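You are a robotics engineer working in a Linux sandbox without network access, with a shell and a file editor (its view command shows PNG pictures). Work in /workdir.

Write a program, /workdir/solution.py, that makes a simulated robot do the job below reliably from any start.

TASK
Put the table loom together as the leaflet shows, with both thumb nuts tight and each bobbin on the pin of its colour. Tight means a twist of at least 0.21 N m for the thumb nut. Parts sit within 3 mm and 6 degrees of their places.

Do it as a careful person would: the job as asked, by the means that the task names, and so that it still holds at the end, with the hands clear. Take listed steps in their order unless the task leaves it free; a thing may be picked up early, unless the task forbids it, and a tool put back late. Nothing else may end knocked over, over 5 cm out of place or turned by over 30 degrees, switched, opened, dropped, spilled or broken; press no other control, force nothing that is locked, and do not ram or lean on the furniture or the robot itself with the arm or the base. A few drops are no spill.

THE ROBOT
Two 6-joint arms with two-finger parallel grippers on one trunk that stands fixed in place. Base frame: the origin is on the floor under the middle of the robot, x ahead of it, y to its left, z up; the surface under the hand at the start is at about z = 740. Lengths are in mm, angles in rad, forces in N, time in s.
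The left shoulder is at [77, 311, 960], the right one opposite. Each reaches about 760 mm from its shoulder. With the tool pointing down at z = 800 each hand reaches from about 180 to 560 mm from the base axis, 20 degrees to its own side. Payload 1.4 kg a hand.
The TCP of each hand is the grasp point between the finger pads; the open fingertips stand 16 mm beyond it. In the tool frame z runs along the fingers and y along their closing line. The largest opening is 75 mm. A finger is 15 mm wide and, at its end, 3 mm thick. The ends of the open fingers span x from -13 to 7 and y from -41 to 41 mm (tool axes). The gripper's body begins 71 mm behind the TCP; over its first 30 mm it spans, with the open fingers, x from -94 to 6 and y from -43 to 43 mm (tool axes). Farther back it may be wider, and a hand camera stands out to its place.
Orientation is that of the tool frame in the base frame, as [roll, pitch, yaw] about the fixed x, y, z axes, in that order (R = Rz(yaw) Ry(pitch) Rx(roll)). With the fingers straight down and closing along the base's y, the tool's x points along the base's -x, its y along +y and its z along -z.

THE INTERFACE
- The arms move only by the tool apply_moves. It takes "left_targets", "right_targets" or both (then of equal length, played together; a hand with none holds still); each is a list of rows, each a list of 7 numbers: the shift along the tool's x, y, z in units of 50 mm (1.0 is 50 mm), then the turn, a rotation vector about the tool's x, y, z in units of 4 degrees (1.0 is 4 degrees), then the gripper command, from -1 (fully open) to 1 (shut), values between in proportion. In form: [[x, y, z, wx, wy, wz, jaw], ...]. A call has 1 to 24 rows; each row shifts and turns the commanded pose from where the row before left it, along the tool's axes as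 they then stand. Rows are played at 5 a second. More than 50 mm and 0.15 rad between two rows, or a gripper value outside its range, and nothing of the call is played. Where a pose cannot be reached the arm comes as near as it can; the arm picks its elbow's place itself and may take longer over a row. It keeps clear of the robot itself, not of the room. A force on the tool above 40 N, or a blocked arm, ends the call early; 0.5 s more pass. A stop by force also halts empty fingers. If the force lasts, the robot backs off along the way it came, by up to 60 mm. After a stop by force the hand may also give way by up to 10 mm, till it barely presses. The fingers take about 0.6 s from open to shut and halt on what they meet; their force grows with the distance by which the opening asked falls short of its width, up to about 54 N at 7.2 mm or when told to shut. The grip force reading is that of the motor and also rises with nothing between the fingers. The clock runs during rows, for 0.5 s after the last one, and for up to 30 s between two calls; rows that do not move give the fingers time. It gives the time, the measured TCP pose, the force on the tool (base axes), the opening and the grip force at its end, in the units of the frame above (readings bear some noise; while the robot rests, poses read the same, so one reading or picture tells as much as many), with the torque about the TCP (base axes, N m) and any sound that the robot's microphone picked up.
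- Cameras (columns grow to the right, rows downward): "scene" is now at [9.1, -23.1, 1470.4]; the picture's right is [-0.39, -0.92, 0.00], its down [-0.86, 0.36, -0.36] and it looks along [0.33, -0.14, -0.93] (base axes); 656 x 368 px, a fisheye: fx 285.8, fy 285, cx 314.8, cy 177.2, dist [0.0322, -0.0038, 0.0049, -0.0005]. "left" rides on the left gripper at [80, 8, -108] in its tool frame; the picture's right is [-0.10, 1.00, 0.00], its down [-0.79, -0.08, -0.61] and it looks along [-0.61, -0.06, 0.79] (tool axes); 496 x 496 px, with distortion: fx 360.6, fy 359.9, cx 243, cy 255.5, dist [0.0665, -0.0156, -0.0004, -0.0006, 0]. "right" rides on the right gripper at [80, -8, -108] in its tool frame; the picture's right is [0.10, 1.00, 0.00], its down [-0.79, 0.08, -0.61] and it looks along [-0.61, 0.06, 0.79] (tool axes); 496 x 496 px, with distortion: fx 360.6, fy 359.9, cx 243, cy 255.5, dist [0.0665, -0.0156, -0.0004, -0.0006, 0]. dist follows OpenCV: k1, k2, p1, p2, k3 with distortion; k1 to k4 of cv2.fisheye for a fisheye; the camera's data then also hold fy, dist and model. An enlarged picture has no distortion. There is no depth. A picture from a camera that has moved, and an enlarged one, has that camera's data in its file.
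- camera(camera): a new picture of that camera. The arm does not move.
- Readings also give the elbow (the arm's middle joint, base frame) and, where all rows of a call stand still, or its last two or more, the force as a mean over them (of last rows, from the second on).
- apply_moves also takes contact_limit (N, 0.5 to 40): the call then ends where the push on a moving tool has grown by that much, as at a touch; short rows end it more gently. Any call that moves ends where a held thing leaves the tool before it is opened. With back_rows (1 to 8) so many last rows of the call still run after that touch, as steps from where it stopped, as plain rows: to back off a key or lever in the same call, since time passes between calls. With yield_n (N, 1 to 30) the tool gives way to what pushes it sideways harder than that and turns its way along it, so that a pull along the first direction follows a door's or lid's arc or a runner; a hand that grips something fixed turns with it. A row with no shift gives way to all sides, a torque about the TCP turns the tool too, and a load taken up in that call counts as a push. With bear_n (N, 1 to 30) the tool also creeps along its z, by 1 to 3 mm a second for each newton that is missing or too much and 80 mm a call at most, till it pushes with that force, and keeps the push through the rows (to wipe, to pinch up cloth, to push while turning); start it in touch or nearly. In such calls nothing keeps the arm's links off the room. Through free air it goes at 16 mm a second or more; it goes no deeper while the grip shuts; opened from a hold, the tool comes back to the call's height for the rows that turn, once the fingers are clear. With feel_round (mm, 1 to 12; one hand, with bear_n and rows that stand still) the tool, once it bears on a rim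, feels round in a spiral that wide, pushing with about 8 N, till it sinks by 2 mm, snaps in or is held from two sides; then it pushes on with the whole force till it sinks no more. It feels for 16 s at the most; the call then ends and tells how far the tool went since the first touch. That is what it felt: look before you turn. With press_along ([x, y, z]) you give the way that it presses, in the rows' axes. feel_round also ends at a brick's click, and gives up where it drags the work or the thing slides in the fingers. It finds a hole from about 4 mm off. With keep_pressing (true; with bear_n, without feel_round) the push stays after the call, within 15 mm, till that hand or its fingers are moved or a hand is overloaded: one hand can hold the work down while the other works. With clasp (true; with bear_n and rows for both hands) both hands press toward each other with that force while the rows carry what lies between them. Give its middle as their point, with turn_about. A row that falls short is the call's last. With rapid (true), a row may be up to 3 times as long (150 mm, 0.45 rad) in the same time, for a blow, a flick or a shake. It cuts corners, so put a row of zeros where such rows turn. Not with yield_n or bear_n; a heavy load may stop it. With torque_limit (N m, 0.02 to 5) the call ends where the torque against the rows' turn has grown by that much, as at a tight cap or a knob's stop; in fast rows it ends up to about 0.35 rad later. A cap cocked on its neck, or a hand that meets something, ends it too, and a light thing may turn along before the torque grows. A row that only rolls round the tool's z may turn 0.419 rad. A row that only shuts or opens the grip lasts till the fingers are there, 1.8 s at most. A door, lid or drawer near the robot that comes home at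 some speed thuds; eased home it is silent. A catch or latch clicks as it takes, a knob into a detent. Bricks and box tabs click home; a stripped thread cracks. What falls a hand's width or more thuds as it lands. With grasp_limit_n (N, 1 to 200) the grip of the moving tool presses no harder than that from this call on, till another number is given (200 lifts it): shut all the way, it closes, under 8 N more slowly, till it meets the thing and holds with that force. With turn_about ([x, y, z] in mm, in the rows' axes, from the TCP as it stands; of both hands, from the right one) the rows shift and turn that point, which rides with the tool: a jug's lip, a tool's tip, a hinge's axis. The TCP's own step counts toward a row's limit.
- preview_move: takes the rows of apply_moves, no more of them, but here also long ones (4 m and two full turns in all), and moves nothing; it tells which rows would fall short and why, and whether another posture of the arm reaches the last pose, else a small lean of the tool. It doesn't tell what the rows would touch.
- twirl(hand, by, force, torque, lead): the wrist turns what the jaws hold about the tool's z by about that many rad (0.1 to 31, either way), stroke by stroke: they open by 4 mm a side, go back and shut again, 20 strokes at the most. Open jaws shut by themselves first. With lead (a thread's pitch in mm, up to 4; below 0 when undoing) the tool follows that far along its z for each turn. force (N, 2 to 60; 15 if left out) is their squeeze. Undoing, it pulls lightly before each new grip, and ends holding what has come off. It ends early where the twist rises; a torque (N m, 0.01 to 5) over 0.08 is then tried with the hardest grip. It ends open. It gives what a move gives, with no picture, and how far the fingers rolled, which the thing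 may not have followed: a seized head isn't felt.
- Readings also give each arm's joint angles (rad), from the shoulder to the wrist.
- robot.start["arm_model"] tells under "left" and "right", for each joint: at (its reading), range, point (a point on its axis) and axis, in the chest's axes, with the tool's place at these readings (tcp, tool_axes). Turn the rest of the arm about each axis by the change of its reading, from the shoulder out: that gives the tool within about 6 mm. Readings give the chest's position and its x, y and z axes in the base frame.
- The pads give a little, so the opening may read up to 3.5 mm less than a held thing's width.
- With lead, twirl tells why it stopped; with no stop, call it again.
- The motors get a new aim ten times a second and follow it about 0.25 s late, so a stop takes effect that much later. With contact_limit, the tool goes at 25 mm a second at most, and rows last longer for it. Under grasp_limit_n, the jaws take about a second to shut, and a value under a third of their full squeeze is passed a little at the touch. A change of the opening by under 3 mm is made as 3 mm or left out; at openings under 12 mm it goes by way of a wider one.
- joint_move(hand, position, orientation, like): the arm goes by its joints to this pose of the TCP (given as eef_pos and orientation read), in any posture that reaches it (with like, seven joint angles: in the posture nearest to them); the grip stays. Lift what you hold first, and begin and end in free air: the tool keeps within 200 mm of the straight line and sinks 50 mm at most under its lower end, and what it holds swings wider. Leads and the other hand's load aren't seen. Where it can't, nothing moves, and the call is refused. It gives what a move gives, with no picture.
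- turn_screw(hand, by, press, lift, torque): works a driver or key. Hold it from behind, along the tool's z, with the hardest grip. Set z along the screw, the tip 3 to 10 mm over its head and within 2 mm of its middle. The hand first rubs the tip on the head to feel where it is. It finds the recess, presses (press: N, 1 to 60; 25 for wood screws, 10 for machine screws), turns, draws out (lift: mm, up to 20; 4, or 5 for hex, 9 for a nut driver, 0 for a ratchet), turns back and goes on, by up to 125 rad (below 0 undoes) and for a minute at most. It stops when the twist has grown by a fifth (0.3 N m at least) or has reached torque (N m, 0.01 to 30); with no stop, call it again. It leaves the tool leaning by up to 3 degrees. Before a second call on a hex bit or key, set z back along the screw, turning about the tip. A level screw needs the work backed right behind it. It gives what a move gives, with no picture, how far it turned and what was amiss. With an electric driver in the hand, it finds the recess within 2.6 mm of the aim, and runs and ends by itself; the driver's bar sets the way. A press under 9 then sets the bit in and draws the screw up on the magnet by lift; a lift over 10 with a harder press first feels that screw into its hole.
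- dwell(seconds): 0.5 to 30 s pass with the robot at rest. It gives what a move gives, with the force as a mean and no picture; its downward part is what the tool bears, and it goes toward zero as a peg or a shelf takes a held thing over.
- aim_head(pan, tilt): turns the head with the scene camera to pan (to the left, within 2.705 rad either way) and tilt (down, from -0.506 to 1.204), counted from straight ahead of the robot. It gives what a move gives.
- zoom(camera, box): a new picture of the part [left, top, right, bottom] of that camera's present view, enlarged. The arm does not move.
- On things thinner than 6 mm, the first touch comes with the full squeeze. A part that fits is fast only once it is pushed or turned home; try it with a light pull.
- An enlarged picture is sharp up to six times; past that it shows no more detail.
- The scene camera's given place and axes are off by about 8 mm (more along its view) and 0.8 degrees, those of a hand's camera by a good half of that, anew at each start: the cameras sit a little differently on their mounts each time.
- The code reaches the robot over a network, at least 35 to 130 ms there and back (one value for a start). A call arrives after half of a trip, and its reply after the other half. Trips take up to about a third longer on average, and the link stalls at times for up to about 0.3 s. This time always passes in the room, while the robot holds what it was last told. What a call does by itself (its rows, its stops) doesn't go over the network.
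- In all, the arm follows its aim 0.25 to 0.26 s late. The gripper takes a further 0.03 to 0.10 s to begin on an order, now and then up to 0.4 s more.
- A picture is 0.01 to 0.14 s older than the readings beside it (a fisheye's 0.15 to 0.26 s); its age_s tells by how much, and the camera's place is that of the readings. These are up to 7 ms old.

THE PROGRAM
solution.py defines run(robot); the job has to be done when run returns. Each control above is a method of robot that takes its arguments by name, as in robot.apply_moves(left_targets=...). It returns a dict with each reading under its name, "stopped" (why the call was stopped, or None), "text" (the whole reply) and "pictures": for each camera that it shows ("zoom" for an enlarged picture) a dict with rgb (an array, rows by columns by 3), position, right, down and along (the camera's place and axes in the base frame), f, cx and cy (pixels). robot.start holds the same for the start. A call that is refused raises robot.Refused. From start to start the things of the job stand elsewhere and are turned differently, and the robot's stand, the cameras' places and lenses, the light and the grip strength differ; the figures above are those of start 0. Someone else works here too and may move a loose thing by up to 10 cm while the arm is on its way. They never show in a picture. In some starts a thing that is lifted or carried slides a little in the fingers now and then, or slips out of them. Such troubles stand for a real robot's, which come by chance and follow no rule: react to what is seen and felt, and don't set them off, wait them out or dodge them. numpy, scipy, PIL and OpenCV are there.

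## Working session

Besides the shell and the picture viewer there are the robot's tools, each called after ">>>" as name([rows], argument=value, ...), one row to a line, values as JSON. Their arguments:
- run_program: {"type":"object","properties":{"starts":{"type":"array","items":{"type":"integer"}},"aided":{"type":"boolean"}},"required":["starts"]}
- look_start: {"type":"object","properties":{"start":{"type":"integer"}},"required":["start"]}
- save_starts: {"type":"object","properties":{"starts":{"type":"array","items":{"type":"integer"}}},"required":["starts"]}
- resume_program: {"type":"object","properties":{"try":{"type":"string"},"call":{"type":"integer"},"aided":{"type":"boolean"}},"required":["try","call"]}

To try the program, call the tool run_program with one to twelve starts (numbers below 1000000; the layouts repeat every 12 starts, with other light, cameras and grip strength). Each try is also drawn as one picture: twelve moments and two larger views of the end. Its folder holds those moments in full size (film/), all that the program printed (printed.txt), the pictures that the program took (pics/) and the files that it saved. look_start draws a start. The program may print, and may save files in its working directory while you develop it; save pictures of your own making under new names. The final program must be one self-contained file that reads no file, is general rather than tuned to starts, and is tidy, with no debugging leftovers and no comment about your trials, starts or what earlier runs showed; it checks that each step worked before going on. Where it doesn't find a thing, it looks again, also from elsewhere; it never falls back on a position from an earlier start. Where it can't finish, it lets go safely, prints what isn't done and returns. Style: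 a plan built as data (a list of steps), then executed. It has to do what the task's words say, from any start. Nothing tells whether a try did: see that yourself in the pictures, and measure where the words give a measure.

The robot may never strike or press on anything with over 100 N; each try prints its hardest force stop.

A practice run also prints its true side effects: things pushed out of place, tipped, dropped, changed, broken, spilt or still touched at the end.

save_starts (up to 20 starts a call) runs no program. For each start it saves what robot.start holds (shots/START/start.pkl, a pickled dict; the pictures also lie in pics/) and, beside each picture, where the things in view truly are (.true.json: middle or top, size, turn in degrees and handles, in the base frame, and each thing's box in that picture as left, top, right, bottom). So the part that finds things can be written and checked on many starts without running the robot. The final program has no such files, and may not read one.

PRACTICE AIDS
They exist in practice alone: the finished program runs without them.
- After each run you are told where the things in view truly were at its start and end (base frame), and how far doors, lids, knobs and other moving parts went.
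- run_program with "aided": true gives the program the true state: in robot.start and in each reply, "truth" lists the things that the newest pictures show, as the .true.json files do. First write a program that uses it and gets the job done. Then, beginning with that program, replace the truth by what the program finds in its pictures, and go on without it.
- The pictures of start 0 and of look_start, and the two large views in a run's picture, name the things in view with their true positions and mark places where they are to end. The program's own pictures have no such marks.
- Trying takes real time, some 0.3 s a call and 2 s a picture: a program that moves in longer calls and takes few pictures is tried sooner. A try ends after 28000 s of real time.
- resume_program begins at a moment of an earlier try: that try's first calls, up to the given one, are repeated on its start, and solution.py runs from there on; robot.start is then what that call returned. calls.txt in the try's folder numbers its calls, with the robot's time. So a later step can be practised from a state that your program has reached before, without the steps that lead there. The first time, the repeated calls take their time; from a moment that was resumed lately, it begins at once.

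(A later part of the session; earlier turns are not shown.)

```bash
cd /workdir; cat src/40_kinematics.py src/45_grips.py
```

```text
# ---------------------------------------------------------------------------
# The arm's geometry
# ---------------------------------------------------------------------------

JOINTS = [0, 1, 3, 4, 5, 6]
FINGER_EDGE, FINGER_TIP = 6.3, 15.5


def finger_shape(side):
    """A finger, with its pad in the plane y = 0."""
    s = Shape()
    end, tip, knee, heel = ((FINGER_EDGE, side * y, z) for y, z in ((0, 15.5), (2.6, 15.5), (7.4, -11.2), (21.5, -45)))
    pad = [(-5.9, 0, 15.5), (-27.2, side * 0.5, -10), (-42.3, side * 1.5, -28)]
    s.line(tip, knee, EX, dark=-side * EY)
    s.line(knee, heel, EX, dark=-side * EY)
    s.line(end, tip, EX, dark=-EZ, weight=3, trim=0.7)
    s.line(end, pad[0], -side * EY, dark=-EZ)
    s.line(pad[0], pad[1], -side * EY, dark=EX, weight=0.5)
    s.line(pad[1], pad[2], -side * EY, dark=EX, weight=0.5)
    waist = (FINGER_EDGE, side * 0.6, -11.2)
    s.solid([end, tip, knee, waist, *pad[:2], (-5.9, side * 2.6, 15.5), (-27.2, side * 5, -10)])
    s.solid([knee, heel, waist, *pad[1:], (-42.3, side * 10, -28),
             *itertools.product((FINGER_EDGE, -60), (side * 3, side * 25), (-62,))])
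    return s.finish()


def palm_shape():
    s = Shape()
    s.block((-94, 6), (-46, 46), (-88, -64))
    s.block((0, 12), (-60, 60), (-88, -57))
    s.lathe((-44, 0, 0), EZ, [(-200, 30), (-88, 30)], bare=(0,))
    return s.finish()


def limb_shape(length):
    s = Shape()
    s.lathe((0, 0, 0), EX, [(-35, 45), (length + 35, 45)], bare=(0,))
    return s.finish()


def finger_points():
    """Points on the surface of the finger on the +y side, with its pad in the plane y = 0."""
    points = []
    for z, far, inner, outer in ((FINGER_TIP, -6, 0, 2.6), (10, -10.5, 0, 3.6), (4, -15.5, 0, 4.7), (-3, -21.5, 0, 5.9),
                                 (-11, -28, 0.5, 7.4), (-20, -36, 1, 11), (-29, -43, 1.5, 15), (-38, -54, 2, 18.5),
                                 (-47, -72, 2.5, 22), (-54, -94, 3, 24), (-63, -94, 3, 25)):
        for x in np.linspace(far, FINGER_EDGE, 2 + int((FINGER_EDGE - far) // (7 if z > -30 else 12))):
            points += [(x, inner, z), (x, outer, z)]
    return np.array(points)


def palm_balls(side):
    """Balls (centre and radius) that cover the gripper's body, the camera and its stalk."""
    balls = [(x, y, -76, 12) for x in np.linspace(-84, -4, 6) for y in np.linspace(-46, 46, 7)
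             if x in (-84, -4) or abs(y) == 46 or y == 0]
    balls += [(-44, 0, z, 31) for z in (-110, -135, -160, -185)]
    balls += [(x, side * 8 * (x + 44) / 134, -120, 7) for x in range(-10, 80, 9)]
    balls += [(88, side * 8, -118, 19)]
    return np.array(balls, float)


class Linkage:
    """One arm as its motors read it: a turret, three joints in one plane, a sideways wrist and a roll."""

    def __init__(self, model, chest):
        self.rest = np.array(model['at'])[JOINTS]
        self.limits = np.array(model['range'])[JOINTS]
        self.points = apply(chest, np.array(model['point'])[JOINTS])
        self.axes = unit(np.array(model['axis'])[JOINTS] @ chest[:3, :3].T)
        self.tool = chest @ pose(model['tcp'], Rotation.from_matrix(np.array(model['tool_axes']).T).as_matrix())
        p, a = self.points, self.axes
        wrist = p[4] + a[4] * ((p[5] - p[4]) @ a[4])
        self.wrist = apply(inv(self.tool), wrist)
        out = unit(np.cross(a[1], EZ))
        self.shoulder = np.array([(p[1] - p[0]) @ out, p[1][2]])
        links = np.array([p[2] - p[1], p[3] - p[2], wrist - p[3]])
        self.lengths = np.hypot(links @ out, links[:, 2])
        self.senses = np.sign([a[0][2], 1, 1, 1, a[4] @ out, a[5] @ self.tool[:3, 2]])
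        self.zero = self.rest - self.angles(self.tool[None])[0][0] * self.senses

    def forward(self, q, stretch=(0, 0, 0)):
        """The tool's pose, the joints' places and their axes."""
        m, points, axes = np.eye(4), [], []
        for i, (p, a) in enumerate(zip(self.points, self.axes)):
            if 2 <= i <= 4:
                m = shifted(m, stretch[i - 2] * unit(apply(m, p) - points[-1]))
            points.append(apply(m, p))
            axes.append(m[:3, :3] @ a)
            r = rot(a * (q[i] - self.rest[i]))
            m = m @ pose(p - r @ p, r)
        return m @ self.tool, np.array(points), np.array(axes)

    def angles(self, tools):
        """For many tool poses: geometric joint angles, reach to spare, and balls that cover the arm."""
        x, z = tools[:, :3, 0], tools[:, :3, 2]
        wrist = tools[:, :3, 3] + tools[:, :3, :3] @ self.wrist
        out = unit((wrist - self.points[0]) * (1, 1, 0))
        normal = np.cross(EZ, out)
        sideways = (z * normal).sum(1)
        link = unit(z - sideways[:, None] * normal)
        hinge = np.cross(link, normal)
        upper, fore, short = self.lengths
        end = wrist - short * link
        u, v = ((end - self.points[0]) * out).sum(1) - self.shoulder[0], self.shoulder[1] - end[:, 2]
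        span = np.hypot(u, v)
        bend = np.arccos(np.clip((span ** 2 - upper ** 2 - fore ** 2) / (2 * upper * fore), -1, 1))
        dip = np.arctan2(v, u) - np.arctan2(fore * np.sin(bend), upper + fore * np.cos(bend))
        pitch = np.arctan2(-link[:, 2], (link * out).sum(1))
        angles = np.stack([np.arctan2(out[:, 1], out[:, 0]), dip, bend, pitch - dip - bend,
                           np.arcsin(np.clip(sideways, -1, 1)),
                           np.arctan2((np.cross(-hinge, x) * z).sum(1), (-hinge * x).sum(1))], 1)
        back = -np.cos(dip + bend)[:, None] * out + np.sin(dip + bend)[:, None] * EZ
        balls = [(wrist + 50 * hinge, 38), (end, 45)] + [(end + d * back, 40) for d in (50, 100, 150, 200, 250)]
        return angles, upper + fore - span, np.stack([np.c_[c, np.full(len(c), r)] for c, r in balls], 1)

    def inverse(self, tools):
        angles, spare, balls = self.angles(tools)
        return self.zero + angles * self.senses, spare, balls

    def within(self, q):
        """Joint angles kept off their ends, and the elbow off its straight place."""
        low = self.limits[:, 0] + 0.02
        low[2] = self.zero[2] + 0.27
        return np.clip(q, low, self.limits[:, 1] - 0.02)


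class Calibration:
    """Where the tool truly is at given joint readings: a Kalman filter on the arm's errors, fed by pictures."""
    OFFSETS, SAG, STRETCH, BASE, TOOL, DRIFT, SLACK = np.split(np.arange(36), [6, 9, 12, 18, 24, 30])
    SPREAD = np.r_[[0.015] * 3, [0.03] * 3, [0.006] * 3, [1.5] * 3, [5] * 3, [0.8 * DEG] * 3, [1] * 3, [0.6 * DEG] * 3,
                   [0.8] * 3, [0.15 * DEG] * 3, 0.002, [0.0007] * 5]

    def __init__(self, link):
        self.link = link
        self.state, self.cov = np.zeros(36), np.diag(self.SPREAD ** 2)
        self.state[self.SAG] = 0.005
        self.sense = np.zeros(6)    # the way that each joint last went, from -1 to 1

    def predict(self, q):
        """The tool's true pose, and how it moves with the errors (the first six: with the joints)."""
        x = self.state
        tool, points, axes = self.link.forward(q)
        masses = np.array([points[2], points[3], apply(tool, (-44, 0, -120))])
        load = np.array([-np.cross(masses[i - 1:] - points[i], EZ).sum(0) @ axes[i] for i in (1, 2, 3)])
        load /= (900, 550, 190)
        true = q + x[self.OFFSETS] + x[self.SLACK] * self.sense + np.r_[0, x[self.SAG] * load, 0, 0]
        tool, points, axes = self.link.forward(true, x[self.STRETCH])
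        at, frame, none = tool[:3, 3], tool[:3, :3], np.zeros((3, 3))
        joints = np.vstack([np.cross(axes, at - points).T, axes.T])
        links = unit(np.diff(points[1:5], axis=0)).T
        slopes = np.hstack([joints, joints[:, 1:4] * load, np.vstack([links, none]),
                            np.block([[np.eye(3), -skew(at - points[0])], [none, np.eye(3)]]),
                            np.block([[frame, none], [none, frame]]), np.eye(6), joints * self.sense])
        return nudge(tool, slopes[:, 12:30] @ x[12:30]), slopes

    def inverse(self, tools):
        """For many true tool poses: joint readings, reach to spare, room to the joints' ends, and the arm's balls."""
        x, centre = self.state, self.link.points[0]
        base = shifted(turned(np.eye(4), centre, x[self.BASE][3:]), x[self.BASE][:3])
        q, spare, balls = self.link.inverse(inv(base) @ tools @ inv(nudge(np.eye(4), x[self.TOOL])))
        q -= x[self.OFFSETS]
        balls[..., :3] = apply(base, balls[..., :3])
        return q, spare, np.minimum(q - self.link.limits[:, 0], self.link.limits[:, 1] - q).min(1), balls

    def aim(self, goal):
        """The joint readings at which the tool truly has a pose, or comes nearest to it."""
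        q = self.link.within(self.inverse(goal[None])[0][0])
        scale = np.r_[1, 1, 1, 60, 60, 60]
        for _ in range(8):
            tool, slopes = self.predict(q)
            miss, slopes = gap(tool, goal) * scale, slopes[:, :6] * scale[:, None]
            if np.abs(miss).max() < 0.02:
                break
            free = np.ones(6, bool)
            for _ in range(2):
                step = np.linalg.solve((slopes * free).T @ (slopes * free) + 5 * np.eye(6), (slopes * free).T @ miss)
                free &= np.abs(self.link.within(q + step) - q) > 0.5 * np.abs(step) - 1e-9
            q = self.link.within(q + step.clip(-0.2, 0.2))
        return q

    def moved(self, change):
        """What holds only for one place fades as the joints move."""
        keep = np.ones(36)
        keep[self.DRIFT] = 0.95 * np.exp(-np.linalg.norm(change) / 0.8)
        self.state *= keep
        self.cov = self.cov * np.outer(keep, keep) + np.diag((1 - keep ** 2) * self.SPREAD ** 2)

    def doubt(self, q):
        slopes = self.predict(q)[1]
        return slopes @ self.cov @ slopes.T + spread(0.1, 0.03)

    def learn(self, q, seen, cov):
        """Take over a pose and its covariance that a fit has made of the predicted ones."""
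        tool, slopes = self.predict(q)
        gain = self.cov @ slopes.T @ np.linalg.inv(self.doubt(q))
        self.cov = self.cov - gain @ (self.doubt(q) - cov) @ gain.T
        self.state = self.state + gain @ gap(tool, seen)


# ---------------------------------------------------------------------------
# Ways to hold each kind of part
# ---------------------------------------------------------------------------

DOWN = np.diag([-1.0, 1.0, -1.0])
PAD_MIDDLE = np.array([-2.0, 0.0, 5.0])
PAD_POINTS = np.array([(x, 0, z) for z in np.arange(14.0, -10, -2.5) for x in np.arange(5, 0.83 * z - 18, -2.5)])
FINGER_POINTS = finger_points()


def tools_apply(tools, points):
    """Points of the tool, for each of many tool poses."""
    return points @ tools[:, :3, :3].transpose(0, 2, 1) + tools[:, None, :3, 3]


def spins(count, axis=EZ):
    return [pose(r=rot(axis * a)) for a in np.arange(count) * 2 * np.pi / count]


class Kind:
    """A kind of part: its shape and weight, the turns that leave it alike, and its grips as tool poses in its frame.

    Each pinch is a turn (degrees) that takes y to its closing line, a width, and places for the pads' middle,
    with a price for each.
    """

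    def __init__(self, shape, weight, alike, pinches):
        self.shape, self.weight, self.alike = SHAPES[shape], weight, np.array(alike)
        grips, widths, prices = [], [], []
        for (turn, width, places), lean in itertools.product(pinches, np.arange(-90, 91, 7.5) * DEG):
            turn = rot(np.multiply(turn, DEG))
            frame = turn @ rot(-EY * lean) @ DOWN
            for x, z, price in places:
                grips.append(pose(turn @ (x, 0, z) - frame @ PAD_MIDDLE, frame))
                widths.append(width)
                prices.append(price)
        grips, widths = np.array(grips), np.array(widths, float)
        across = grips[:, None, :3, 1] * widths[:, None, None] / 2
        pads, fingers = tools_apply(grips, PAD_POINTS), tools_apply(grips, FINGER_POINTS[::2] * (1, 0, 1))
        palm = palm_balls(0)
        touch = np.min([(self.distance(pads + side * (across - unit(across))) < 0).sum(1) for side in (-1, 1)], 0)
        room = np.min([self.distance(fingers + side * (across + 2 * unit(across))).min(1) for side in (-1, 1)], 0)
        keep = (touch >= 8) & (room > 0.3) & ((self.distance(tools_apply(grips, palm[:, :3])) - palm[:, 3]).min(1) > 6)
        self.grips, self.widths, self.prices = grips[keep], widths[keep], (prices + 14 / np.maximum(touch, 1))[keep]
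        spans = (np.linspace(a, b, 2 + int((b - a) // 14)) for a, b in zip(self.shape.low, self.shape.high))
        grid = np.array(list(itertools.product(*spans)))
        self.points = np.vstack([grid[self.shape.distance(grid) < 5], self.shape.corners[::5]])

    def distance(self, points):
        return self.shape.distance(points.reshape(-1, 3)).reshape(points.shape[:-1])


def places(xs, zs, price=0.0, per_mm=0.0):
    return [(x, z, price + per_mm * abs(x)) for x in xs for z in zs]


def kinds():
    square = (0, 0, 0)
    barrel = places((-45, -20, 0, 20), (0, 4), per_mm=0.015)
    plank = (places((-38, -20, 0, 20), (66, 74), per_mm=0.015) + places((-76, -60), (52,), per_mm=0.02)
             + places((-77,), (70,), per_mm=0.02))
    return {
        'side': Kind('side', 1.45, spins(2), [(square, 16, plank)]),
        'heddle': Kind('heddle', 0.55, spins(2), [(square, 10, places((-52, -40, -20, 0), (109,), per_mm=0.01)
                                                   + places((-55,), (80, 95), 0.8))]),
        'warp roller': Kind('roller', 0.7, [a @ b for a in spins(2) for b in spins(45, EX)],
                            [(square, 32.6, barrel), (square, 23.4, places((-94, -91, 91, 94), (0, 2.5, 5), 1.0))]),
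        'kilim roller': Kind('roller', 0.7, spins(2), [((roll, 0, 0), 32.6, barrel) for roll in range(-40, 41, 10)]),
        'rail': Kind('rail', 0.22, spins(2),
                     [(square, 18, places((-76, -60, -45, -22, 0), (12, 13.5, 15), per_mm=0.015))]),
        'nut': Kind('nut', 0.1, spins(72), [(square, 28.4, places((0,), (15, 16.5)) + places((-3, -6), (15,), per_mm=0.1))]),
        'bobbin': Kind('bobbin', 0.15, spins(36), [(square, 27.5, places((0,), (26, 33)))]),
        'comb': Kind('comb', 0.15, spins(2), [(square, 12, places((-13, 0), (28,)))]
                     + [((0, 0, bearing), 19, places((0,), (66, 76), 0.6)) for bearing in range(0, 180, 15)])}


def way_out(tools):
    """The steepest way by which open fingers slip off what is between them."""
    closing = tools[..., :3, 1]
    return unit(EZ - closing[..., 2:] * closing)


def clearance(balls, things, limit=40.0):
    """The least distance from the table and from things, for each row of balls (centre and radius)."""
    centres, radii = balls[..., :3].reshape(-1, 3), balls[..., 3].ravel()
    least = np.minimum(centres[:, 2] - TABLE_Z - radii, limit)
    for thing in things:
        own = apply(inv(thing.world), centres)
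        near = np.maximum(thing.shape.low - own, own - thing.shape.high).max(1) - radii < least
        if near.any():
            least[near] = np.minimum(least[near], thing.shape.distance(own[near]) - radii[near])
    return least.reshape(balls.shape[:-1]).min(-1)
```

```bash
cd /workdir; cat src/50_arm.py src/60_bench.py
```

```text
# ---------------------------------------------------------------------------
# One arm: moving its true pose, by rows of apply_moves
# ---------------------------------------------------------------------------

OPEN = 75.0


def camera_pose(picture):
    axes = np.array([picture['right'], picture['down'], picture['along']]).T
    return pose(picture['position'], Rotation.from_matrix(axes).as_matrix())


def between(a, b, step, turn):
    """Poses on the straight way from a to b, without a."""
    way = gap(a, b)
    count = max(1, int(np.ceil(max(np.linalg.norm(way[:3]) / step, np.linalg.norm(way[3:]) / turn))))
    return [nudge(a, way * i / count) for i in range(1, count + 1)]


class Arm:
    STIFFNESS = np.array([80, 80, 80, 10, 10, 10]) * 1000.0             # N mm for each rad that a joint gives
    FRICTION = np.array([0.002, 0.007, 0.005, 0.005, 0.003, 0.003])     # how far each joint trails its command
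    RUN_IN = np.array([0.009, 0.012, 0.012, 0.015, 0.012, 0.012])       # the way that it needs to trail steadily

    def __init__(self, robot, name):
        self.robot, self.name = robot, name
        self.side = 1 if name == 'left' else -1
        start = robot.start
        self.link = Linkage(start['arm_model'][name], pose(start['chest position'], np.array(start['chest axes']).T))
        self.calibration = Calibration(self.link)
        self.hand = Node(name, np.eye(4), palm_shape(), margin=2)
        self.fingers = [Node('finger', np.eye(4), finger_shape(side), self.hand, margin=1.3) for side in (-1, 1)]
        self.limbs = [Node('limb', np.eye(4), limb_shape(length), margin=5) for length in self.link.lengths]
        self.q = self.held = self.stopped = None
        self.parked = False
        self.read(start)
        self.command, self.aim, self.opening = self.reading, self.q, self.width
        self.bias, self.trail = np.zeros(6), np.zeros(6)
        self.lens = start['pictures'][name]
        self.camera = Node('camera', inv(self.reading) @ camera_pose(self.lens), parent=self.hand)

    @property
    def body(self):
        return [self.hand, *self.fingers, *self.limbs]

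    def read(self, reply):
        self.reading = pose(reply[self.name + '_eef_pos'],
                            Rotation.from_euler('xyz', reply[self.name + '_orientation']).as_matrix())
        q = np.array(reply[self.name + '_joint angles'])[JOINTS]
        if self.q is not None:
            self.calibration.moved(q - self.q)
        self.q, self.width, self.stopped = q, reply[self.name + '_width'], reply.get('stopped')
        self.force, self.torque = np.array(reply[self.name + '_force']), np.array(reply[self.name + '_torque'])
        self.hand.local = self.calibration.predict(q)[0]
        for finger, side in zip(self.fingers, (-1, 1)):
            finger.local = pose((0, side * self.width / 2, 0))
        joints = self.link.forward(q)[1]
        for limb, a, b in zip(self.limbs, joints[1:], joints[2:]):
            along, across = unit(b - a), unit(np.cross(b - a, b - joints[0] + EZ))
            limb.local = pose(a, np.array([along, across, np.cross(along, across)]).T)

    @property
    def aimed(self):
        """The true pose that the arm was last sent to."""
        return self.calibration.predict(self.aim)[0]

    def give(self, q, push):
        """How far the joints give under the held part's weight and a push (force, and torque about the TCP)."""
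        tool, points, axes = self.link.forward(q)
        torques = np.cross(axes, tool[:3, 3] - points) @ push[:3] + axes @ push[3:]
        if self.held:
            centre = apply(tool @ self.held.local, self.held.shape.middle)
            torques += np.cross(axes, centre - points)[:, 2] * self.held.kind.weight
        return torques / self.STIFFNESS

    def play(self, path, opening=None, pushes=None, **options):
        """Go through joint angles, with one opening for all or one for each. False if the arm was stopped."""
        openings = np.broadcast_to(self.opening if opening is None else opening, len(path))
        efforts = np.broadcast_to(0.0 if pushes is None else pushes, (len(path), 6))
        targets, last = [], self.command
        for q, width, push in zip(path, openings, efforts):
            for sense in (self.trail, self.calibration.sense) if pushes is None else ():
                sense[:] = np.clip(sense + (q - self.aim) / 0.002, -1, 1)
            target = nudge(self.link.forward(q + self.trail * self.FRICTION + self.give(q, push))[0], self.bias)
            targets += [(m, width) for m in between(last, target, 49, 0.148)]
            last, self.aim = target, q
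        self.opening, self.parked = openings[-1], False
        for first in range(0, len(targets), 24):
            rows, passed = [], []
            for target, width in targets[first:first + 24]:
                step = inv(self.command) @ target
                rows.append([*(step[:3, 3] / 50), *(rotvec(step[:3, :3]) / (4 * DEG)), 1 - 2 * width / OPEN])
                passed += between(self.command, target, 1, 0.004)
                self.command = target
            self.read(self.robot.apply_moves(**{self.name + '_targets': np.array(rows).tolist()}, **options))
            if self.stopped:
                misses = [np.linalg.norm(gap(m, self.reading) * (1, 1, 1, 150, 150, 150)) for m in passed]
                self.command = self.reading if 'measured' in self.stopped else passed[np.argmin(misses)]
                self.aim = self.q
                log(f'  STOPPED {self.name}: {self.stopped} F {self.force}')  #DEV
                return False
        return True

    def take_up_lag(self):
        """From here on, lead the commands by what the tool now falls short. False if that is too much for free air."""
        lag = gap(self.link.forward(self.q)[0], self.link.forward(self.aim)[0])
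        log('    lag', dg(lag), 'bias', dg(self.bias), 'trail', self.trail)  #DEV
        free = np.linalg.norm(self.bias[:3] + lag[:3]) < 14
        self.bias, self.aim = self.bias + free * lag, self.q
        return free

    def relax(self, openings):
        """Stay where the arm is without pushing, while the fingers go through some openings."""
        self.trail[:] = 0
        return self.play([self.q] * len(openings), openings, np.zeros(6))

    def line(self, *goals, step=25.0, turn=0.1):
        """Joint angles along straight ways through true poses."""
        ends = (self.aimed, *goals)
        return [self.calibration.aim(m) for a, b in zip(ends, ends[1:]) for m in between(a, b, step, turn)]

    def descent(self, goal, up, top, bottom=0.0):
        """Joint angles straight down to a pose, each joint coming from one side so that it trails steadily."""
        aim = self.calibration.aim
        side = np.sign(aim(shifted(goal, 10 * up)) - aim(goal) - 0.002 * self.trail + 1e-9)
        shares = np.linspace(1, 0, 4 + int((top - bottom) // 14)) ** 1.4
        path = np.array([aim(shifted(goal, up * (bottom + (top - bottom) * share))) for share in shares])
        extra = side * np.maximum(self.RUN_IN - side * (path[0] - path[2]), 0)
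        path[:2] += np.outer((1, 0.4), extra)
        return [path[0], *path, path[-1]]

    def balls(self, tools, widths, slack=0.0):
        """For many tool poses: reach to spare, room to the joints' ends, and balls that cover hand and arm."""
        _, spare, room, arm = self.calibration.inverse(tools)
        reach = np.broadcast_to(widths, len(tools))[:, None] / 2 + slack * (FINGER_POINTS[:, 1] > 0)
        fingers = [tools_apply(tools, (FINGER_POINTS + reach[..., None] * EY) * (1, side, 1)) for side in (-1, 1)]
        palm = palm_balls(self.side)
        centres = np.concatenate([*fingers, tools_apply(tools, palm[:, :3]), arm[..., :3]], 1)
        radii = np.r_[np.zeros(len(FINGER_POINTS) * 2), palm[:, 3] + 3, arm[0, :, 3] + 3]
        return spare, room, np.concatenate([centres, np.broadcast_to(radii[:, None], (*centres.shape[:2], 1))], 2)

    def clearances(self, tools, width, things):
        """For many tool poses: how far the hand, the arm and what they hold are from things."""
        balls = self.balls(tools, width)[2]
        if self.held:
            carried = tools_apply(tools @ self.held.local, self.held.kind.points)
            balls = np.concatenate([balls, np.pad(carried, ((0, 0), (0, 0), (0, 1)))], 1)
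        return clearance(balls, things)

    def free_height(self, goal, up, width, things, least):
        """How far over a pose the hand and what it holds are well clear of everything."""
        heights = np.arange(least, 160.0, 4)
        free = self.clearances(np.array([shifted(goal, h * up) for h in heights]), width, things) > 11
        return heights[free.argmax()]

    def prices(self, tools, widths, slack, things, rise):
        """How awkward each tool pose is to work at and to rise from; infinite where it cannot be done."""
        higher, leaving = tools.copy(), tools.copy()
        higher[:, 2, 3] += rise
        leaving[:, :3, 3] += 16 * way_out(tools)
        spare, room = np.min([self.calibration.inverse(t)[1:3] for t in (tools, higher)], 0)
        clear = np.where((spare > 7) & (room > 0.07) & (np.abs(tools[:, 2, 1]) < 0.8) & (tools[:, 2, 2] < 0.2), 8.0, 0)
        for poses in (tools, leaving):
            able = np.flatnonzero(clear > 0.4)
            for some in np.array_split(able, 1 + len(able) // 300) if len(able) else ():
                balls = self.balls(poses[some], widths[some], slack)[2]
                clear[some] = np.minimum(clear[some], clearance(balls, things, 8.0))
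        price = sum(most * np.exp(-np.maximum(margin, 0) / scale)
                    for most, margin, scale in ((4, spare, 14), (3, room, 0.12), (3, clear, 1.5)))
        return np.where(clear > 0.4, price + 0.6 * (1 + tools[:, 2, 2]), np.inf)

    def lifted(self, tool, level):
        """A pose raised to a level, and drawn toward the shoulder where that is out of reach."""
        tool = raised(tool, max(0, level - tool[2, 3]))
        back = unit((self.link.points[0] - tool[:3, 3]) * (1, 1, 0))
        for _ in range(40):
            if self.calibration.inverse(tool[None])[1][0] > 9:
                break
            tool = shifted(tool, 4 * back)
        return tool

    def route(self, goal, things, width):
        """Joint angles that go up, over and down to a true pose, as low as is safe; None if there is no way."""
        start, best = self.aimed, (8.0, None)
        room = min(0.03, self.calibration.inverse(start[None])[2][0] - 0.03)
        for level in np.arange(min(start[2, 3], goal[2, 3]), 1100, 12):
            ups = [self.lifted(m, level) for m in (start, goal)]
            a, b = self.calibration.inverse(np.array(ups))[0]
            count = 1 + int(max(np.linalg.norm(gap(*ups)[:3]) / 15, np.abs(a - b).max() / 0.05))
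            tools = np.array([self.link.forward(q)[0] for q in np.linspace(a, b, count + 1)])
            clear = self.clearances(tools, width, things).min()
            if self.calibration.inverse(tools)[2].min() > room and clear > best[0] + 1:
                best = (clear, ups)
                if clear > 24:
                    break
        if best[1] is None:
            return None
        up, over = best[1]
        a, b = self.calibration.aim(up), self.calibration.aim(over)
        count = 1 + int(max(np.linalg.norm(gap(up, over)[:3]) / 38, np.abs(a - b).max() / 0.11,
                            np.linalg.norm(gap(up, over)[3:]) / 0.13))
        down = [self.calibration.aim(m) for m in between(over, goal, 22, 0.1)]
        return self.line(up, step=35) + [a] + list(np.linspace(a, b, count + 1)[1:]) + [b] + down


# ---------------------------------------------------------------------------
# The bench: where everything is, kept up by pictures
# ---------------------------------------------------------------------------

RESTING = spread((0.6, 0.6, 0.2), (0.15, 0.15, 0.5))
HELD = spread((1.0, 0.3, 1.0), (0.7, 1.5, 0.7))


def fisheye_pixel(picture, point):
    c = apply(inv(camera_pose(picture)), point)
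    angle = np.arctan2(np.hypot(*c[:2]), c[2])
    bent = angle * (1 + np.dot(picture['dist'][:4], angle ** np.array([2, 4, 6, 8])))
    return (picture['cx'], picture['cy']) + bent * unit(c[:2]) * (picture['f'], picture['fy'])


class Bench:
    def __init__(self, robot):
        self.robot = robot
        self.kinds = kinds()
        self.arms = [Arm(robot, name) for name in ('left', 'right')]
        self.things, self.fences = [], []
        self.board = self.fisheye = self.head = None

    def other(self, arm):
        return self.arms[arm is self.arms[0]]

    def blockers(self):
        return self.things + [node for arm in self.arms for node in arm.body]

    def obstacles(self, *but):
        return [thing for thing in self.things if thing not in but] + self.fences

    def raise_head(self):
        self.robot.aim_head(pan=0.0, tilt=0.95)
        self.fisheye = self.robot.camera(camera='scene')['pictures']['scene']

    def zoom(self, camera, lens, middle, half):
        size = np.array(lens['rgb'].shape[1::-1])
        u, v = np.clip(middle, half, size - half).round().astype(int).tolist()
        return self.robot.zoom(camera=camera, box=[u - half, v - half, u + half, v + half])['pictures']['zoom']

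    def glance(self, point, half=54):
        """An enlarged picture of a place by the head's camera."""
        data = self.zoom('scene', self.fisheye, fisheye_pixel(self.fisheye, point), half)
        if self.head is None:
            self.head = Node('head', camera_pose(data), cov=spread(8, 0.8))
        return Picture(data, self.head)

    def shoot(self, arm, point=None, span=150.0):
        """A picture by a hand's camera: all that it sees, or enlarged round a point."""
        size = np.array(arm.lens['rgb'].shape[1::-1])
        middle, half = size / 2, int(size.min()) // 2
        if point is not None:
            c = apply(inv(arm.camera.world), point)
            middle = (arm.lens['cx'], arm.lens['cy']) + arm.lens['f'] * c[:2] / max(c[2], 1)
            half = min(half, int(arm.lens['f'] * span / np.linalg.norm(c)))
        return Picture(self.zoom(arm.name, arm.lens, middle, half), arm.camera)

    def find_mount(self, arm):
        """Measure where a hand's camera sits, from its own fingers."""
        arm.camera.cov = spread(3.5, 0.5)
        fit = Fit([self.shoot(arm)], arm.fingers, [arm.camera], arm.fingers).run()
        show(fit, f'mount {arm.name} {fit.support(*arm.fingers)[0]:.2f}')  #DEV
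        return fit.support(*arm.fingers)[0] > 0.6

    def look(self, arm, focus=None, doubt=None, watched=False):
        """Fit the hand, and a part that it holds or is near, to new pictures; returns the part's support."""
        arms, pictures = [arm], [self.shoot(arm)]
        if watched and self.other(arm).parked:
            arms.append(self.other(arm))
            pictures.append(self.shoot(arms[1], apply(focus.world, focus.shape.middle) - 25 * EZ))
        for each in arms:
            each.hand.cov = each.calibration.doubt(each.q)
        lead = [arm.hand]
        rest = [thing for thing in self.things if thing is not focus and any(p.shows(thing) for p in pictures)]
        for thing in rest:
            thing.local = thing.anchor
        if focus:
            lead.append(focus)
            usual, focus.cov = focus.cov, focus.cov if doubt is None else doubt
        fit = Fit(pictures, lead[1:] + rest, lead + [a.hand for a in arms[1:]] + rest, self.blockers())
        fit.run(lead=len(lead))
        for each in arms:
            each.calibration.learn(each.q, each.hand.local, fit.cov_of(each.hand))
        show(fit, f'look {arm.name} hand {dg(fit.strain()[:6])} rest {np.round(fit.support(*rest), 2)}' + (f' {focus.name} {dg(fit.strain()[6:12])} {np.round(fit.support(focus), 2)}' if focus else ''))  #DEV
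        if focus:
            focus.cov, focus.anchor = usual, focus.local
            return fit.support(focus)[0]
        return fit.support(*rest)[0]
```

```bash
cd /workdir; cat src/70_builder.py src/90_plan.py
```

```text
# ---------------------------------------------------------------------------
# Picking and placing
# ---------------------------------------------------------------------------

class Setback(Exception):
    """Something did not go as meant; the step is begun again from what is then seen."""


class Seat:
    """Where a part is to sit: on what (None: the table), how deep it goes in, and the half sizes of a tight mouth."""

    def __init__(self, base, local, depth=0.0, mouth=None):
        self.base, self.local, self.depth, self.mouth = base, local, depth, mouth

    @property
    def world(self):
        return self.local if self.base is None else self.base.world @ self.local

    def alike(self, turn):
        return Seat(self.base, self.local @ turn, self.depth, self.mouth)


class Leg:
    """One carrying of a part: the arm, the grip's number, the part's alike turn for it, and the seat."""

    def __init__(self, price, arm, grip, turn, seat):
        self.price, self.arm, self.grip, self.turn, self.seat = price, arm, grip, turn, seat


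class Builder:
    PICK_SLACK, PLACE_SLACK = 6.0, 2.5
    REGRIP_PRICE = 1.5
    # Into a tight mouth: shift along, across and up; share of the tilt along and across; yaw; force along, across, down.
    DIP = [(-2, -2, 5, 1, 1, 0, 0, 0, 0), (-2, -2, 1.5, 1, 1, 0, 0, 0, 0), (-2, -2, -1.5, 1, 1, 0, 0, 0, 0.3),
           (-2, -2, -2, 1, 1, 0, 0, 0, 1.2), (0.5, -2, -2, 1, 1, 0, 1.2, 0, 1.2), (2.5, -2, -2, 1, 1, 0, 2.5, 0, 1.2),
           (2.5, -2, -2, 0.6, 1, 0, 2.5, 0, 1.2), (2, -2, -2, 0, 1, 0, 2.5, 0, 1.2), (2, 0.5, -2, 0, 1, 0, 2, 1.2, 1.2),
           (2, 2.5, -2, 0, 1, 0.7, 2, 2.5, 1.2), (2, 2.5, -3, 0, 0.8, -0.7, 2, 2.5, 1.5),
           (1.5, 2, -4, 0, 0.45, 0.5, 1.5, 2, 2), (1, 1, -6, 0, 0.1, -0.5, 1, 1.2, 2), (0, 0, -10, 0, 0, 0, 0, 0, 2.5),
           (0, 0, -14, 0, 0, 0, 0, 0, 3), (0, 0, -14, 0, 0, 0, 0, 0, 3)]

    def __init__(self, bench):
        self.bench = bench

    # -- choosing --

    def rate(self, arm, part, where, slack, rise):
        """For each grip of a part at a pose: the price of its easiest alike turn, and that turn."""
        kind = part.kind
        aside = Node('hand', self.post(self.bench.other(arm)), arm.hand.shape)
        tools = where @ kind.alike[:, None] @ kind.grips[None]
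        prices = arm.prices(tools.reshape(-1, 4, 4), np.tile(kind.widths, len(kind.alike)), slack,
                            self.bench.obstacles(part) + [aside], rise).reshape(len(kind.alike), -1)
        return prices.min(0), kind.alike[prices.argmin(0)]

    def best_leg(self, part, picks, seat):
        legs = []
        for arm, (pick, turns) in zip(self.bench.arms, picks):
            if np.isfinite(pick).any():
                put, ends = self.rate(arm, part, seat.world, self.PLACE_SLACK, seat.depth + 22)
                prices = pick + put + part.kind.prices
                i = prices.argmin()
                legs.append(Leg(prices[i], arm, i, turns[i], seat.alike(ends[i])))
        return min(legs, key=lambda leg: leg.price, default=Leg(np.inf, *[None] * 4))

    def next_leg(self, part, seat, stages):
        """The first leg of the easiest way to a seat: straight there, or by a place to grip anew."""
        def picks(where):
            return [self.rate(arm, part, where, self.PICK_SLACK, 35) for arm in self.bench.arms]

        first = picks(part.world)
        best = self.best_leg(part, first, seat)
        log(f'  direct {best.price:.1f}')  #DEV
        for stage in stages if best.price > 2 * self.REGRIP_PRICE + 2 else ():
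            leg = self.best_leg(part, first, stage)
            if leg.price + self.REGRIP_PRICE < best.price:
                leg.price += self.REGRIP_PRICE + self.best_leg(part, picks(stage.world), seat).price
                best = min(best, leg, key=lambda each: each.price)
        if not np.isfinite(best.price):
            raise Setback(f'no grip brings the {part.name} to its place')
        log(f'  leg {best.price:.1f} {best.arm.name} pick', desc(best.arm, part.world @ best.turn @ part.kind.grips[best.grip]), 'put', desc(best.arm, best.seat.world @ part.kind.grips[best.grip]), 'grip', part.kind.grips[best.grip][:3, 3])  #DEV
        return best

    # -- moving --

    def go(self, arm, path, opening=None, **options):
        if not arm.play(path, opening, **options):
            raise Setback(arm.stopped)

    def around(self, arm):
        return self.bench.obstacles(arm.held) + self.bench.other(arm).body

    def way(self, arm, goal, width):
        path = arm.route(goal, self.around(arm), max(arm.width, width))
        if path is None:
            raise Setback('there is no free way')
        return path

    def descend(self, arm, goal, up, top, bottom=0.0):
        self.go(arm, arm.descent(goal, up, top, bottom))
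        if not arm.take_up_lag():
            raise Setback('something is in the way')

    def arrive(self, arm, goal, up, least, opening=None):
        """Go over a pose, as low as is well clear of everything; returns that height."""
        width = opening or arm.width
        height = arm.free_height(goal, up, width, self.around(arm), least)
        self.go(arm, self.way(arm, shifted(goal, up * (height + 18)), width), opening)
        self.descend(arm, goal, up, height + 18, height)
        return height

    def post(self, arm):
        """Where a hand stands aside, with its camera on the loom."""
        target = self.bench.board.at + (15, 0, 60)
        eye = np.array([335, 0.3 * target[1] + arm.side * 455, 1060])
        sight = rot(EZ * arm.side * 14 * DEG) @ unit(target - eye)
        across = unit(np.cross(EZ, sight))
        axes = np.array([np.cross(across, sight), across, sight]).T @ rot(EY * 25 * DEG)
        return pose(eye - axes @ arm.camera.local[:3, 3], axes)

    def park(self, arm):
        if not arm.parked:
            self.go(arm, self.way(arm, self.post(arm), OPEN), OPEN)
            arm.parked = True
            self.bench.look(arm)

    def slack(self, arm, tool, width, part, most):
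        """How far the fingers can open on each side of a part."""
        things = self.bench.obstacles(part)
        for slack in np.arange(most, 2.9, -1.0):
            if clearance(arm.balls(tool[None], width, slack)[2][:, :2 * len(FINGER_POINTS)], things).min() > 1.2:
                return slack
        return self.PLACE_SLACK

    def sight(self, arm, part, doubt=None, watched=False):
        """Measure a part's pose, allowing for more if it is not as thought."""
        wider = (spread(4, 4), spread(9, 9)) if part is arm.held or watched else (spread((6, 6, 0.4), (0.3, 0.3, 5)),)
        for each in (doubt, *wider):
            before = part.local
            if self.bench.look(arm, part, each, watched) > 0.55:
                return
            part.anchor = part.local = before
        raise Setback(f'the {part.name} is not seen')

    # -- picking --

    def pick(self, arm, part, grip):
        held, width = part.kind.grips[grip], part.kind.widths[grip]
        opening = width + 2 * max(self.PICK_SLACK, self.slack(arm, part.world @ held, width, part, 9))
        up = way_out(part.world @ held)
        height = self.arrive(arm, part.world @ held, up, 20, opening)
        self.sight(arm, part, spread((2, 2, 0.3), (0.2, 0.2, 2)))
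        for _ in range(3):
            self.descend(arm, part.world @ held, up, height)
            self.sight(arm, part)
            off = inv(held) @ inv(part.world) @ arm.hand.local
            log('  at grip, off', dg(gap(part.world @ held, arm.hand.local)))  #DEV
            if np.abs(off[:3, 3]).max() < 2.2:
                break
            height = 16
        self.go(arm, [arm.aim] * 3, 0.0)
        log('  width', arm.width, 'of', width)  #DEV
        if abs(arm.width - width + 1) > 3.5:
            raise Setback('the grip missed')
        part.parent, arm.held = arm.hand, part
        part.anchor = part.local = inv(held @ pose(off[:3, 3] * (1, 0, 1), rot(rotvec(off[:3, :3]) * EY)))
        part.cov = HELD
        self.go(arm, arm.line(raised(arm.aimed, 24), step=8))
        self.sight(arm, part)

    # -- placing --

    def dipping(self, arm, seat):
        """Poses, forces and their points by which a part enters a tight mouth.

        It comes down tilted, so that one corner dips in, and is drawn against the mouth's end and then its side.
        """
        half, axes = np.array(seat.mouth, float), self.bench.board.world[:3, :3]
        way = np.sign((arm.link.points[0] - seat.world[:3, 3]) @ axes)[:2]
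        order, steps = np.argsort(-half), []
        for row in self.DIP:
            shift, share, drag = (np.array(pair)[order] * way for pair in (row[0:2], row[3:5], row[6:8]))
            tilt, low = share * np.clip(0.9 / half, 3 * DEG, 9 * DEG), axes @ np.r_[share * half, 0]
            leaning = turned(seat.world, seat.world[:3, 3] + low, axes @ (-tilt[1], tilt[0], row[5] * DEG))
            part = shifted(leaning, axes @ np.r_[shift, seat.depth + row[2]])
            steps.append((part, axes @ np.r_[drag, -row[8]], part[:3, 3] + low))
        return steps

    def lowering(self, seat):
        """Poses, forces and their points by which a part goes into a seat that leads it."""
        heights = np.r_[np.linspace(seat.depth + 5, 0, 2 + int(seat.depth // 4)), 0, 0]
        return [(raised(seat.world, h), -EZ * (h == 0), seat.world[:3, 3]) for h in heights]

    def rocking(self, seat, height):
        """Poses, forces and their points by which a part that is partly in is worked home."""
        steps = []
        for i, a in enumerate(np.arange(12) * np.pi / 3):
            out = np.array([np.cos(a), np.sin(a), 0]) * (i < 10)
            part = raised(nudge(seat.world, np.r_[out, np.cross(out, EZ) * DEG]), height * max(0, 1 - i / 8))
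            steps.append((part, 1.2 * out - 3 * EZ, part[:3, 3]))
        return steps

    def press(self, arm, seat, steps):
        """Lead the held part through some steps in touch; returns how high it then is over its seat."""
        tools = [part @ inv(arm.held.local) for part, _, _ in steps]
        pushes = [np.r_[force, np.cross(point - tool[:3, 3], force)] for tool, (_, force, point) in zip(tools, steps)]
        self.go(arm, [arm.calibration.aim(tool) for tool in tools], pushes=pushes)
        log('  pressed, off', dg(gap(seat.world, arm.held.world)), 'F', arm.force)  #DEV
        return gap(seat.world, arm.held.world)[2]

    def place(self, arm, seat):
        part = arm.held

        def steps():
            return self.dipping(arm, seat) if seat.mouth else self.lowering(seat)

        def hover():
            return steps()[0][0] @ inv(part.local)

        height = self.arrive(arm, hover(), EZ, 14)
        self.sight(arm, part, spread(2, 3), watched=True)
        for attempt in range(8):
            self.descend(arm, hover(), EZ, height)
            self.sight(arm, part, watched=True)
            off = gap(steps()[0][0], part.world)
            log('  over seat, off', dg(off), truth_of(self.bench, part))  #DEV
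            height = 18
            if np.abs(off[:2]).max() > 1.2 + 0.2 * attempt or np.abs(off[3:]).max() > DEG:
                continue
            left = self.press(arm, seat, steps()[1:])
            if left > 2 and (left < seat.depth - 3 or not seat.mouth):
                left = self.press(arm, seat, self.rocking(seat, left))
            if left < 2.5:
                return self.release(arm, seat)
            self.go(arm, arm.line(raised(hover(), height), step=8))
        raise Setback(f'the {part.name} does not go in')

    def release(self, arm, seat):
        """Let a part go where it sits, and rise from it."""
        part, here = arm.held, arm.hand.local
        opening = arm.width + 2 * self.slack(arm, here, arm.width, part, 8)
        arm.held, part.parent = None, seat.base
        part.anchor = part.local = seat.local
        part.cov = RESTING
        arm.relax([0, 0, opening, opening, opening])
        height = arm.free_height(here, way_out(here), opening, self.around(arm), 24)
        self.go(arm, arm.line(shifted(here, way_out(here) * (height + 6)), step=10))
        self.sight(arm, part, spread(2, 2), watched=True)
        log('  released, off', dg(gap(seat.world, part.world)), truth_of(self.bench, part))  #DEV

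    def carry(self, part, seat, stages):
        """Bring a part to a seat."""
        for _ in range(3):
            leg = self.next_leg(part, seat, stages)
            self.park(self.bench.other(leg.arm))
            part.anchor = part.local = part.local @ leg.turn
            self.pick(leg.arm, part, leg.grip)
            self.place(leg.arm, leg.seat)
            if np.linalg.norm(leg.seat.world[:3, 3] - seat.world[:3, 3]) < 1:
                return
        raise Setback(f'the {part.name} does not get to its place')


# ---------------------------------------------------------------------------
# The plan, in the leaflet's order
# ---------------------------------------------------------------------------

SUNK = BOARD_TOP - TENON
ROLLER_Z = SUNK + SIDE_TOP - NOTCH_DEPTH + AXLE
ACROSS = 90 * DEG

PLAN = [
    dict(name='right side', part='side', on='board', at=flat(FRAME_X, -SIDE_Y, SUNK), depth=TENON, mouth=(65, 8)),
    dict(name='left side', part='side', on='board', at=flat(FRAME_X, SIDE_Y, SUNK), depth=TENON, mouth=(65, 8)),
    dict(name='heddle', part='heddle', on='board', at=flat(FRAME_X, 0, SUNK, ACROSS), depth=TENON, mouth=(5, 60)),
    dict(name='warp roller', part='warp roller', on='board', at=flat(FRAME_X + NOTCH_X, 0, ROLLER_Z, ACROSS),
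         depth=NOTCH_DEPTH),
    dict(name='kilim roller', part='kilim roller', on='board', at=flat(FRAME_X - NOTCH_X, 0, ROLLER_Z, ACROSS),
         depth=NOTCH_DEPTH),
    dict(name='right rail', part='rail', on='right side', at=flat(0, 0, SIDE_TOP), depth=STUD_TOP - SIDE_TOP),
    dict(name='left rail', part='rail', on='left side', at=flat(0, 0, SIDE_TOP), depth=STUD_TOP - SIDE_TOP),
    dict(name='right nut', part='nut', on='right side', at=flat(0, 0, STUD_TOP - 3), depth=3),
    dict(name='left nut', part='nut', on='left side', at=flat(0, 0, STUD_TOP - 3), depth=3),
]
```

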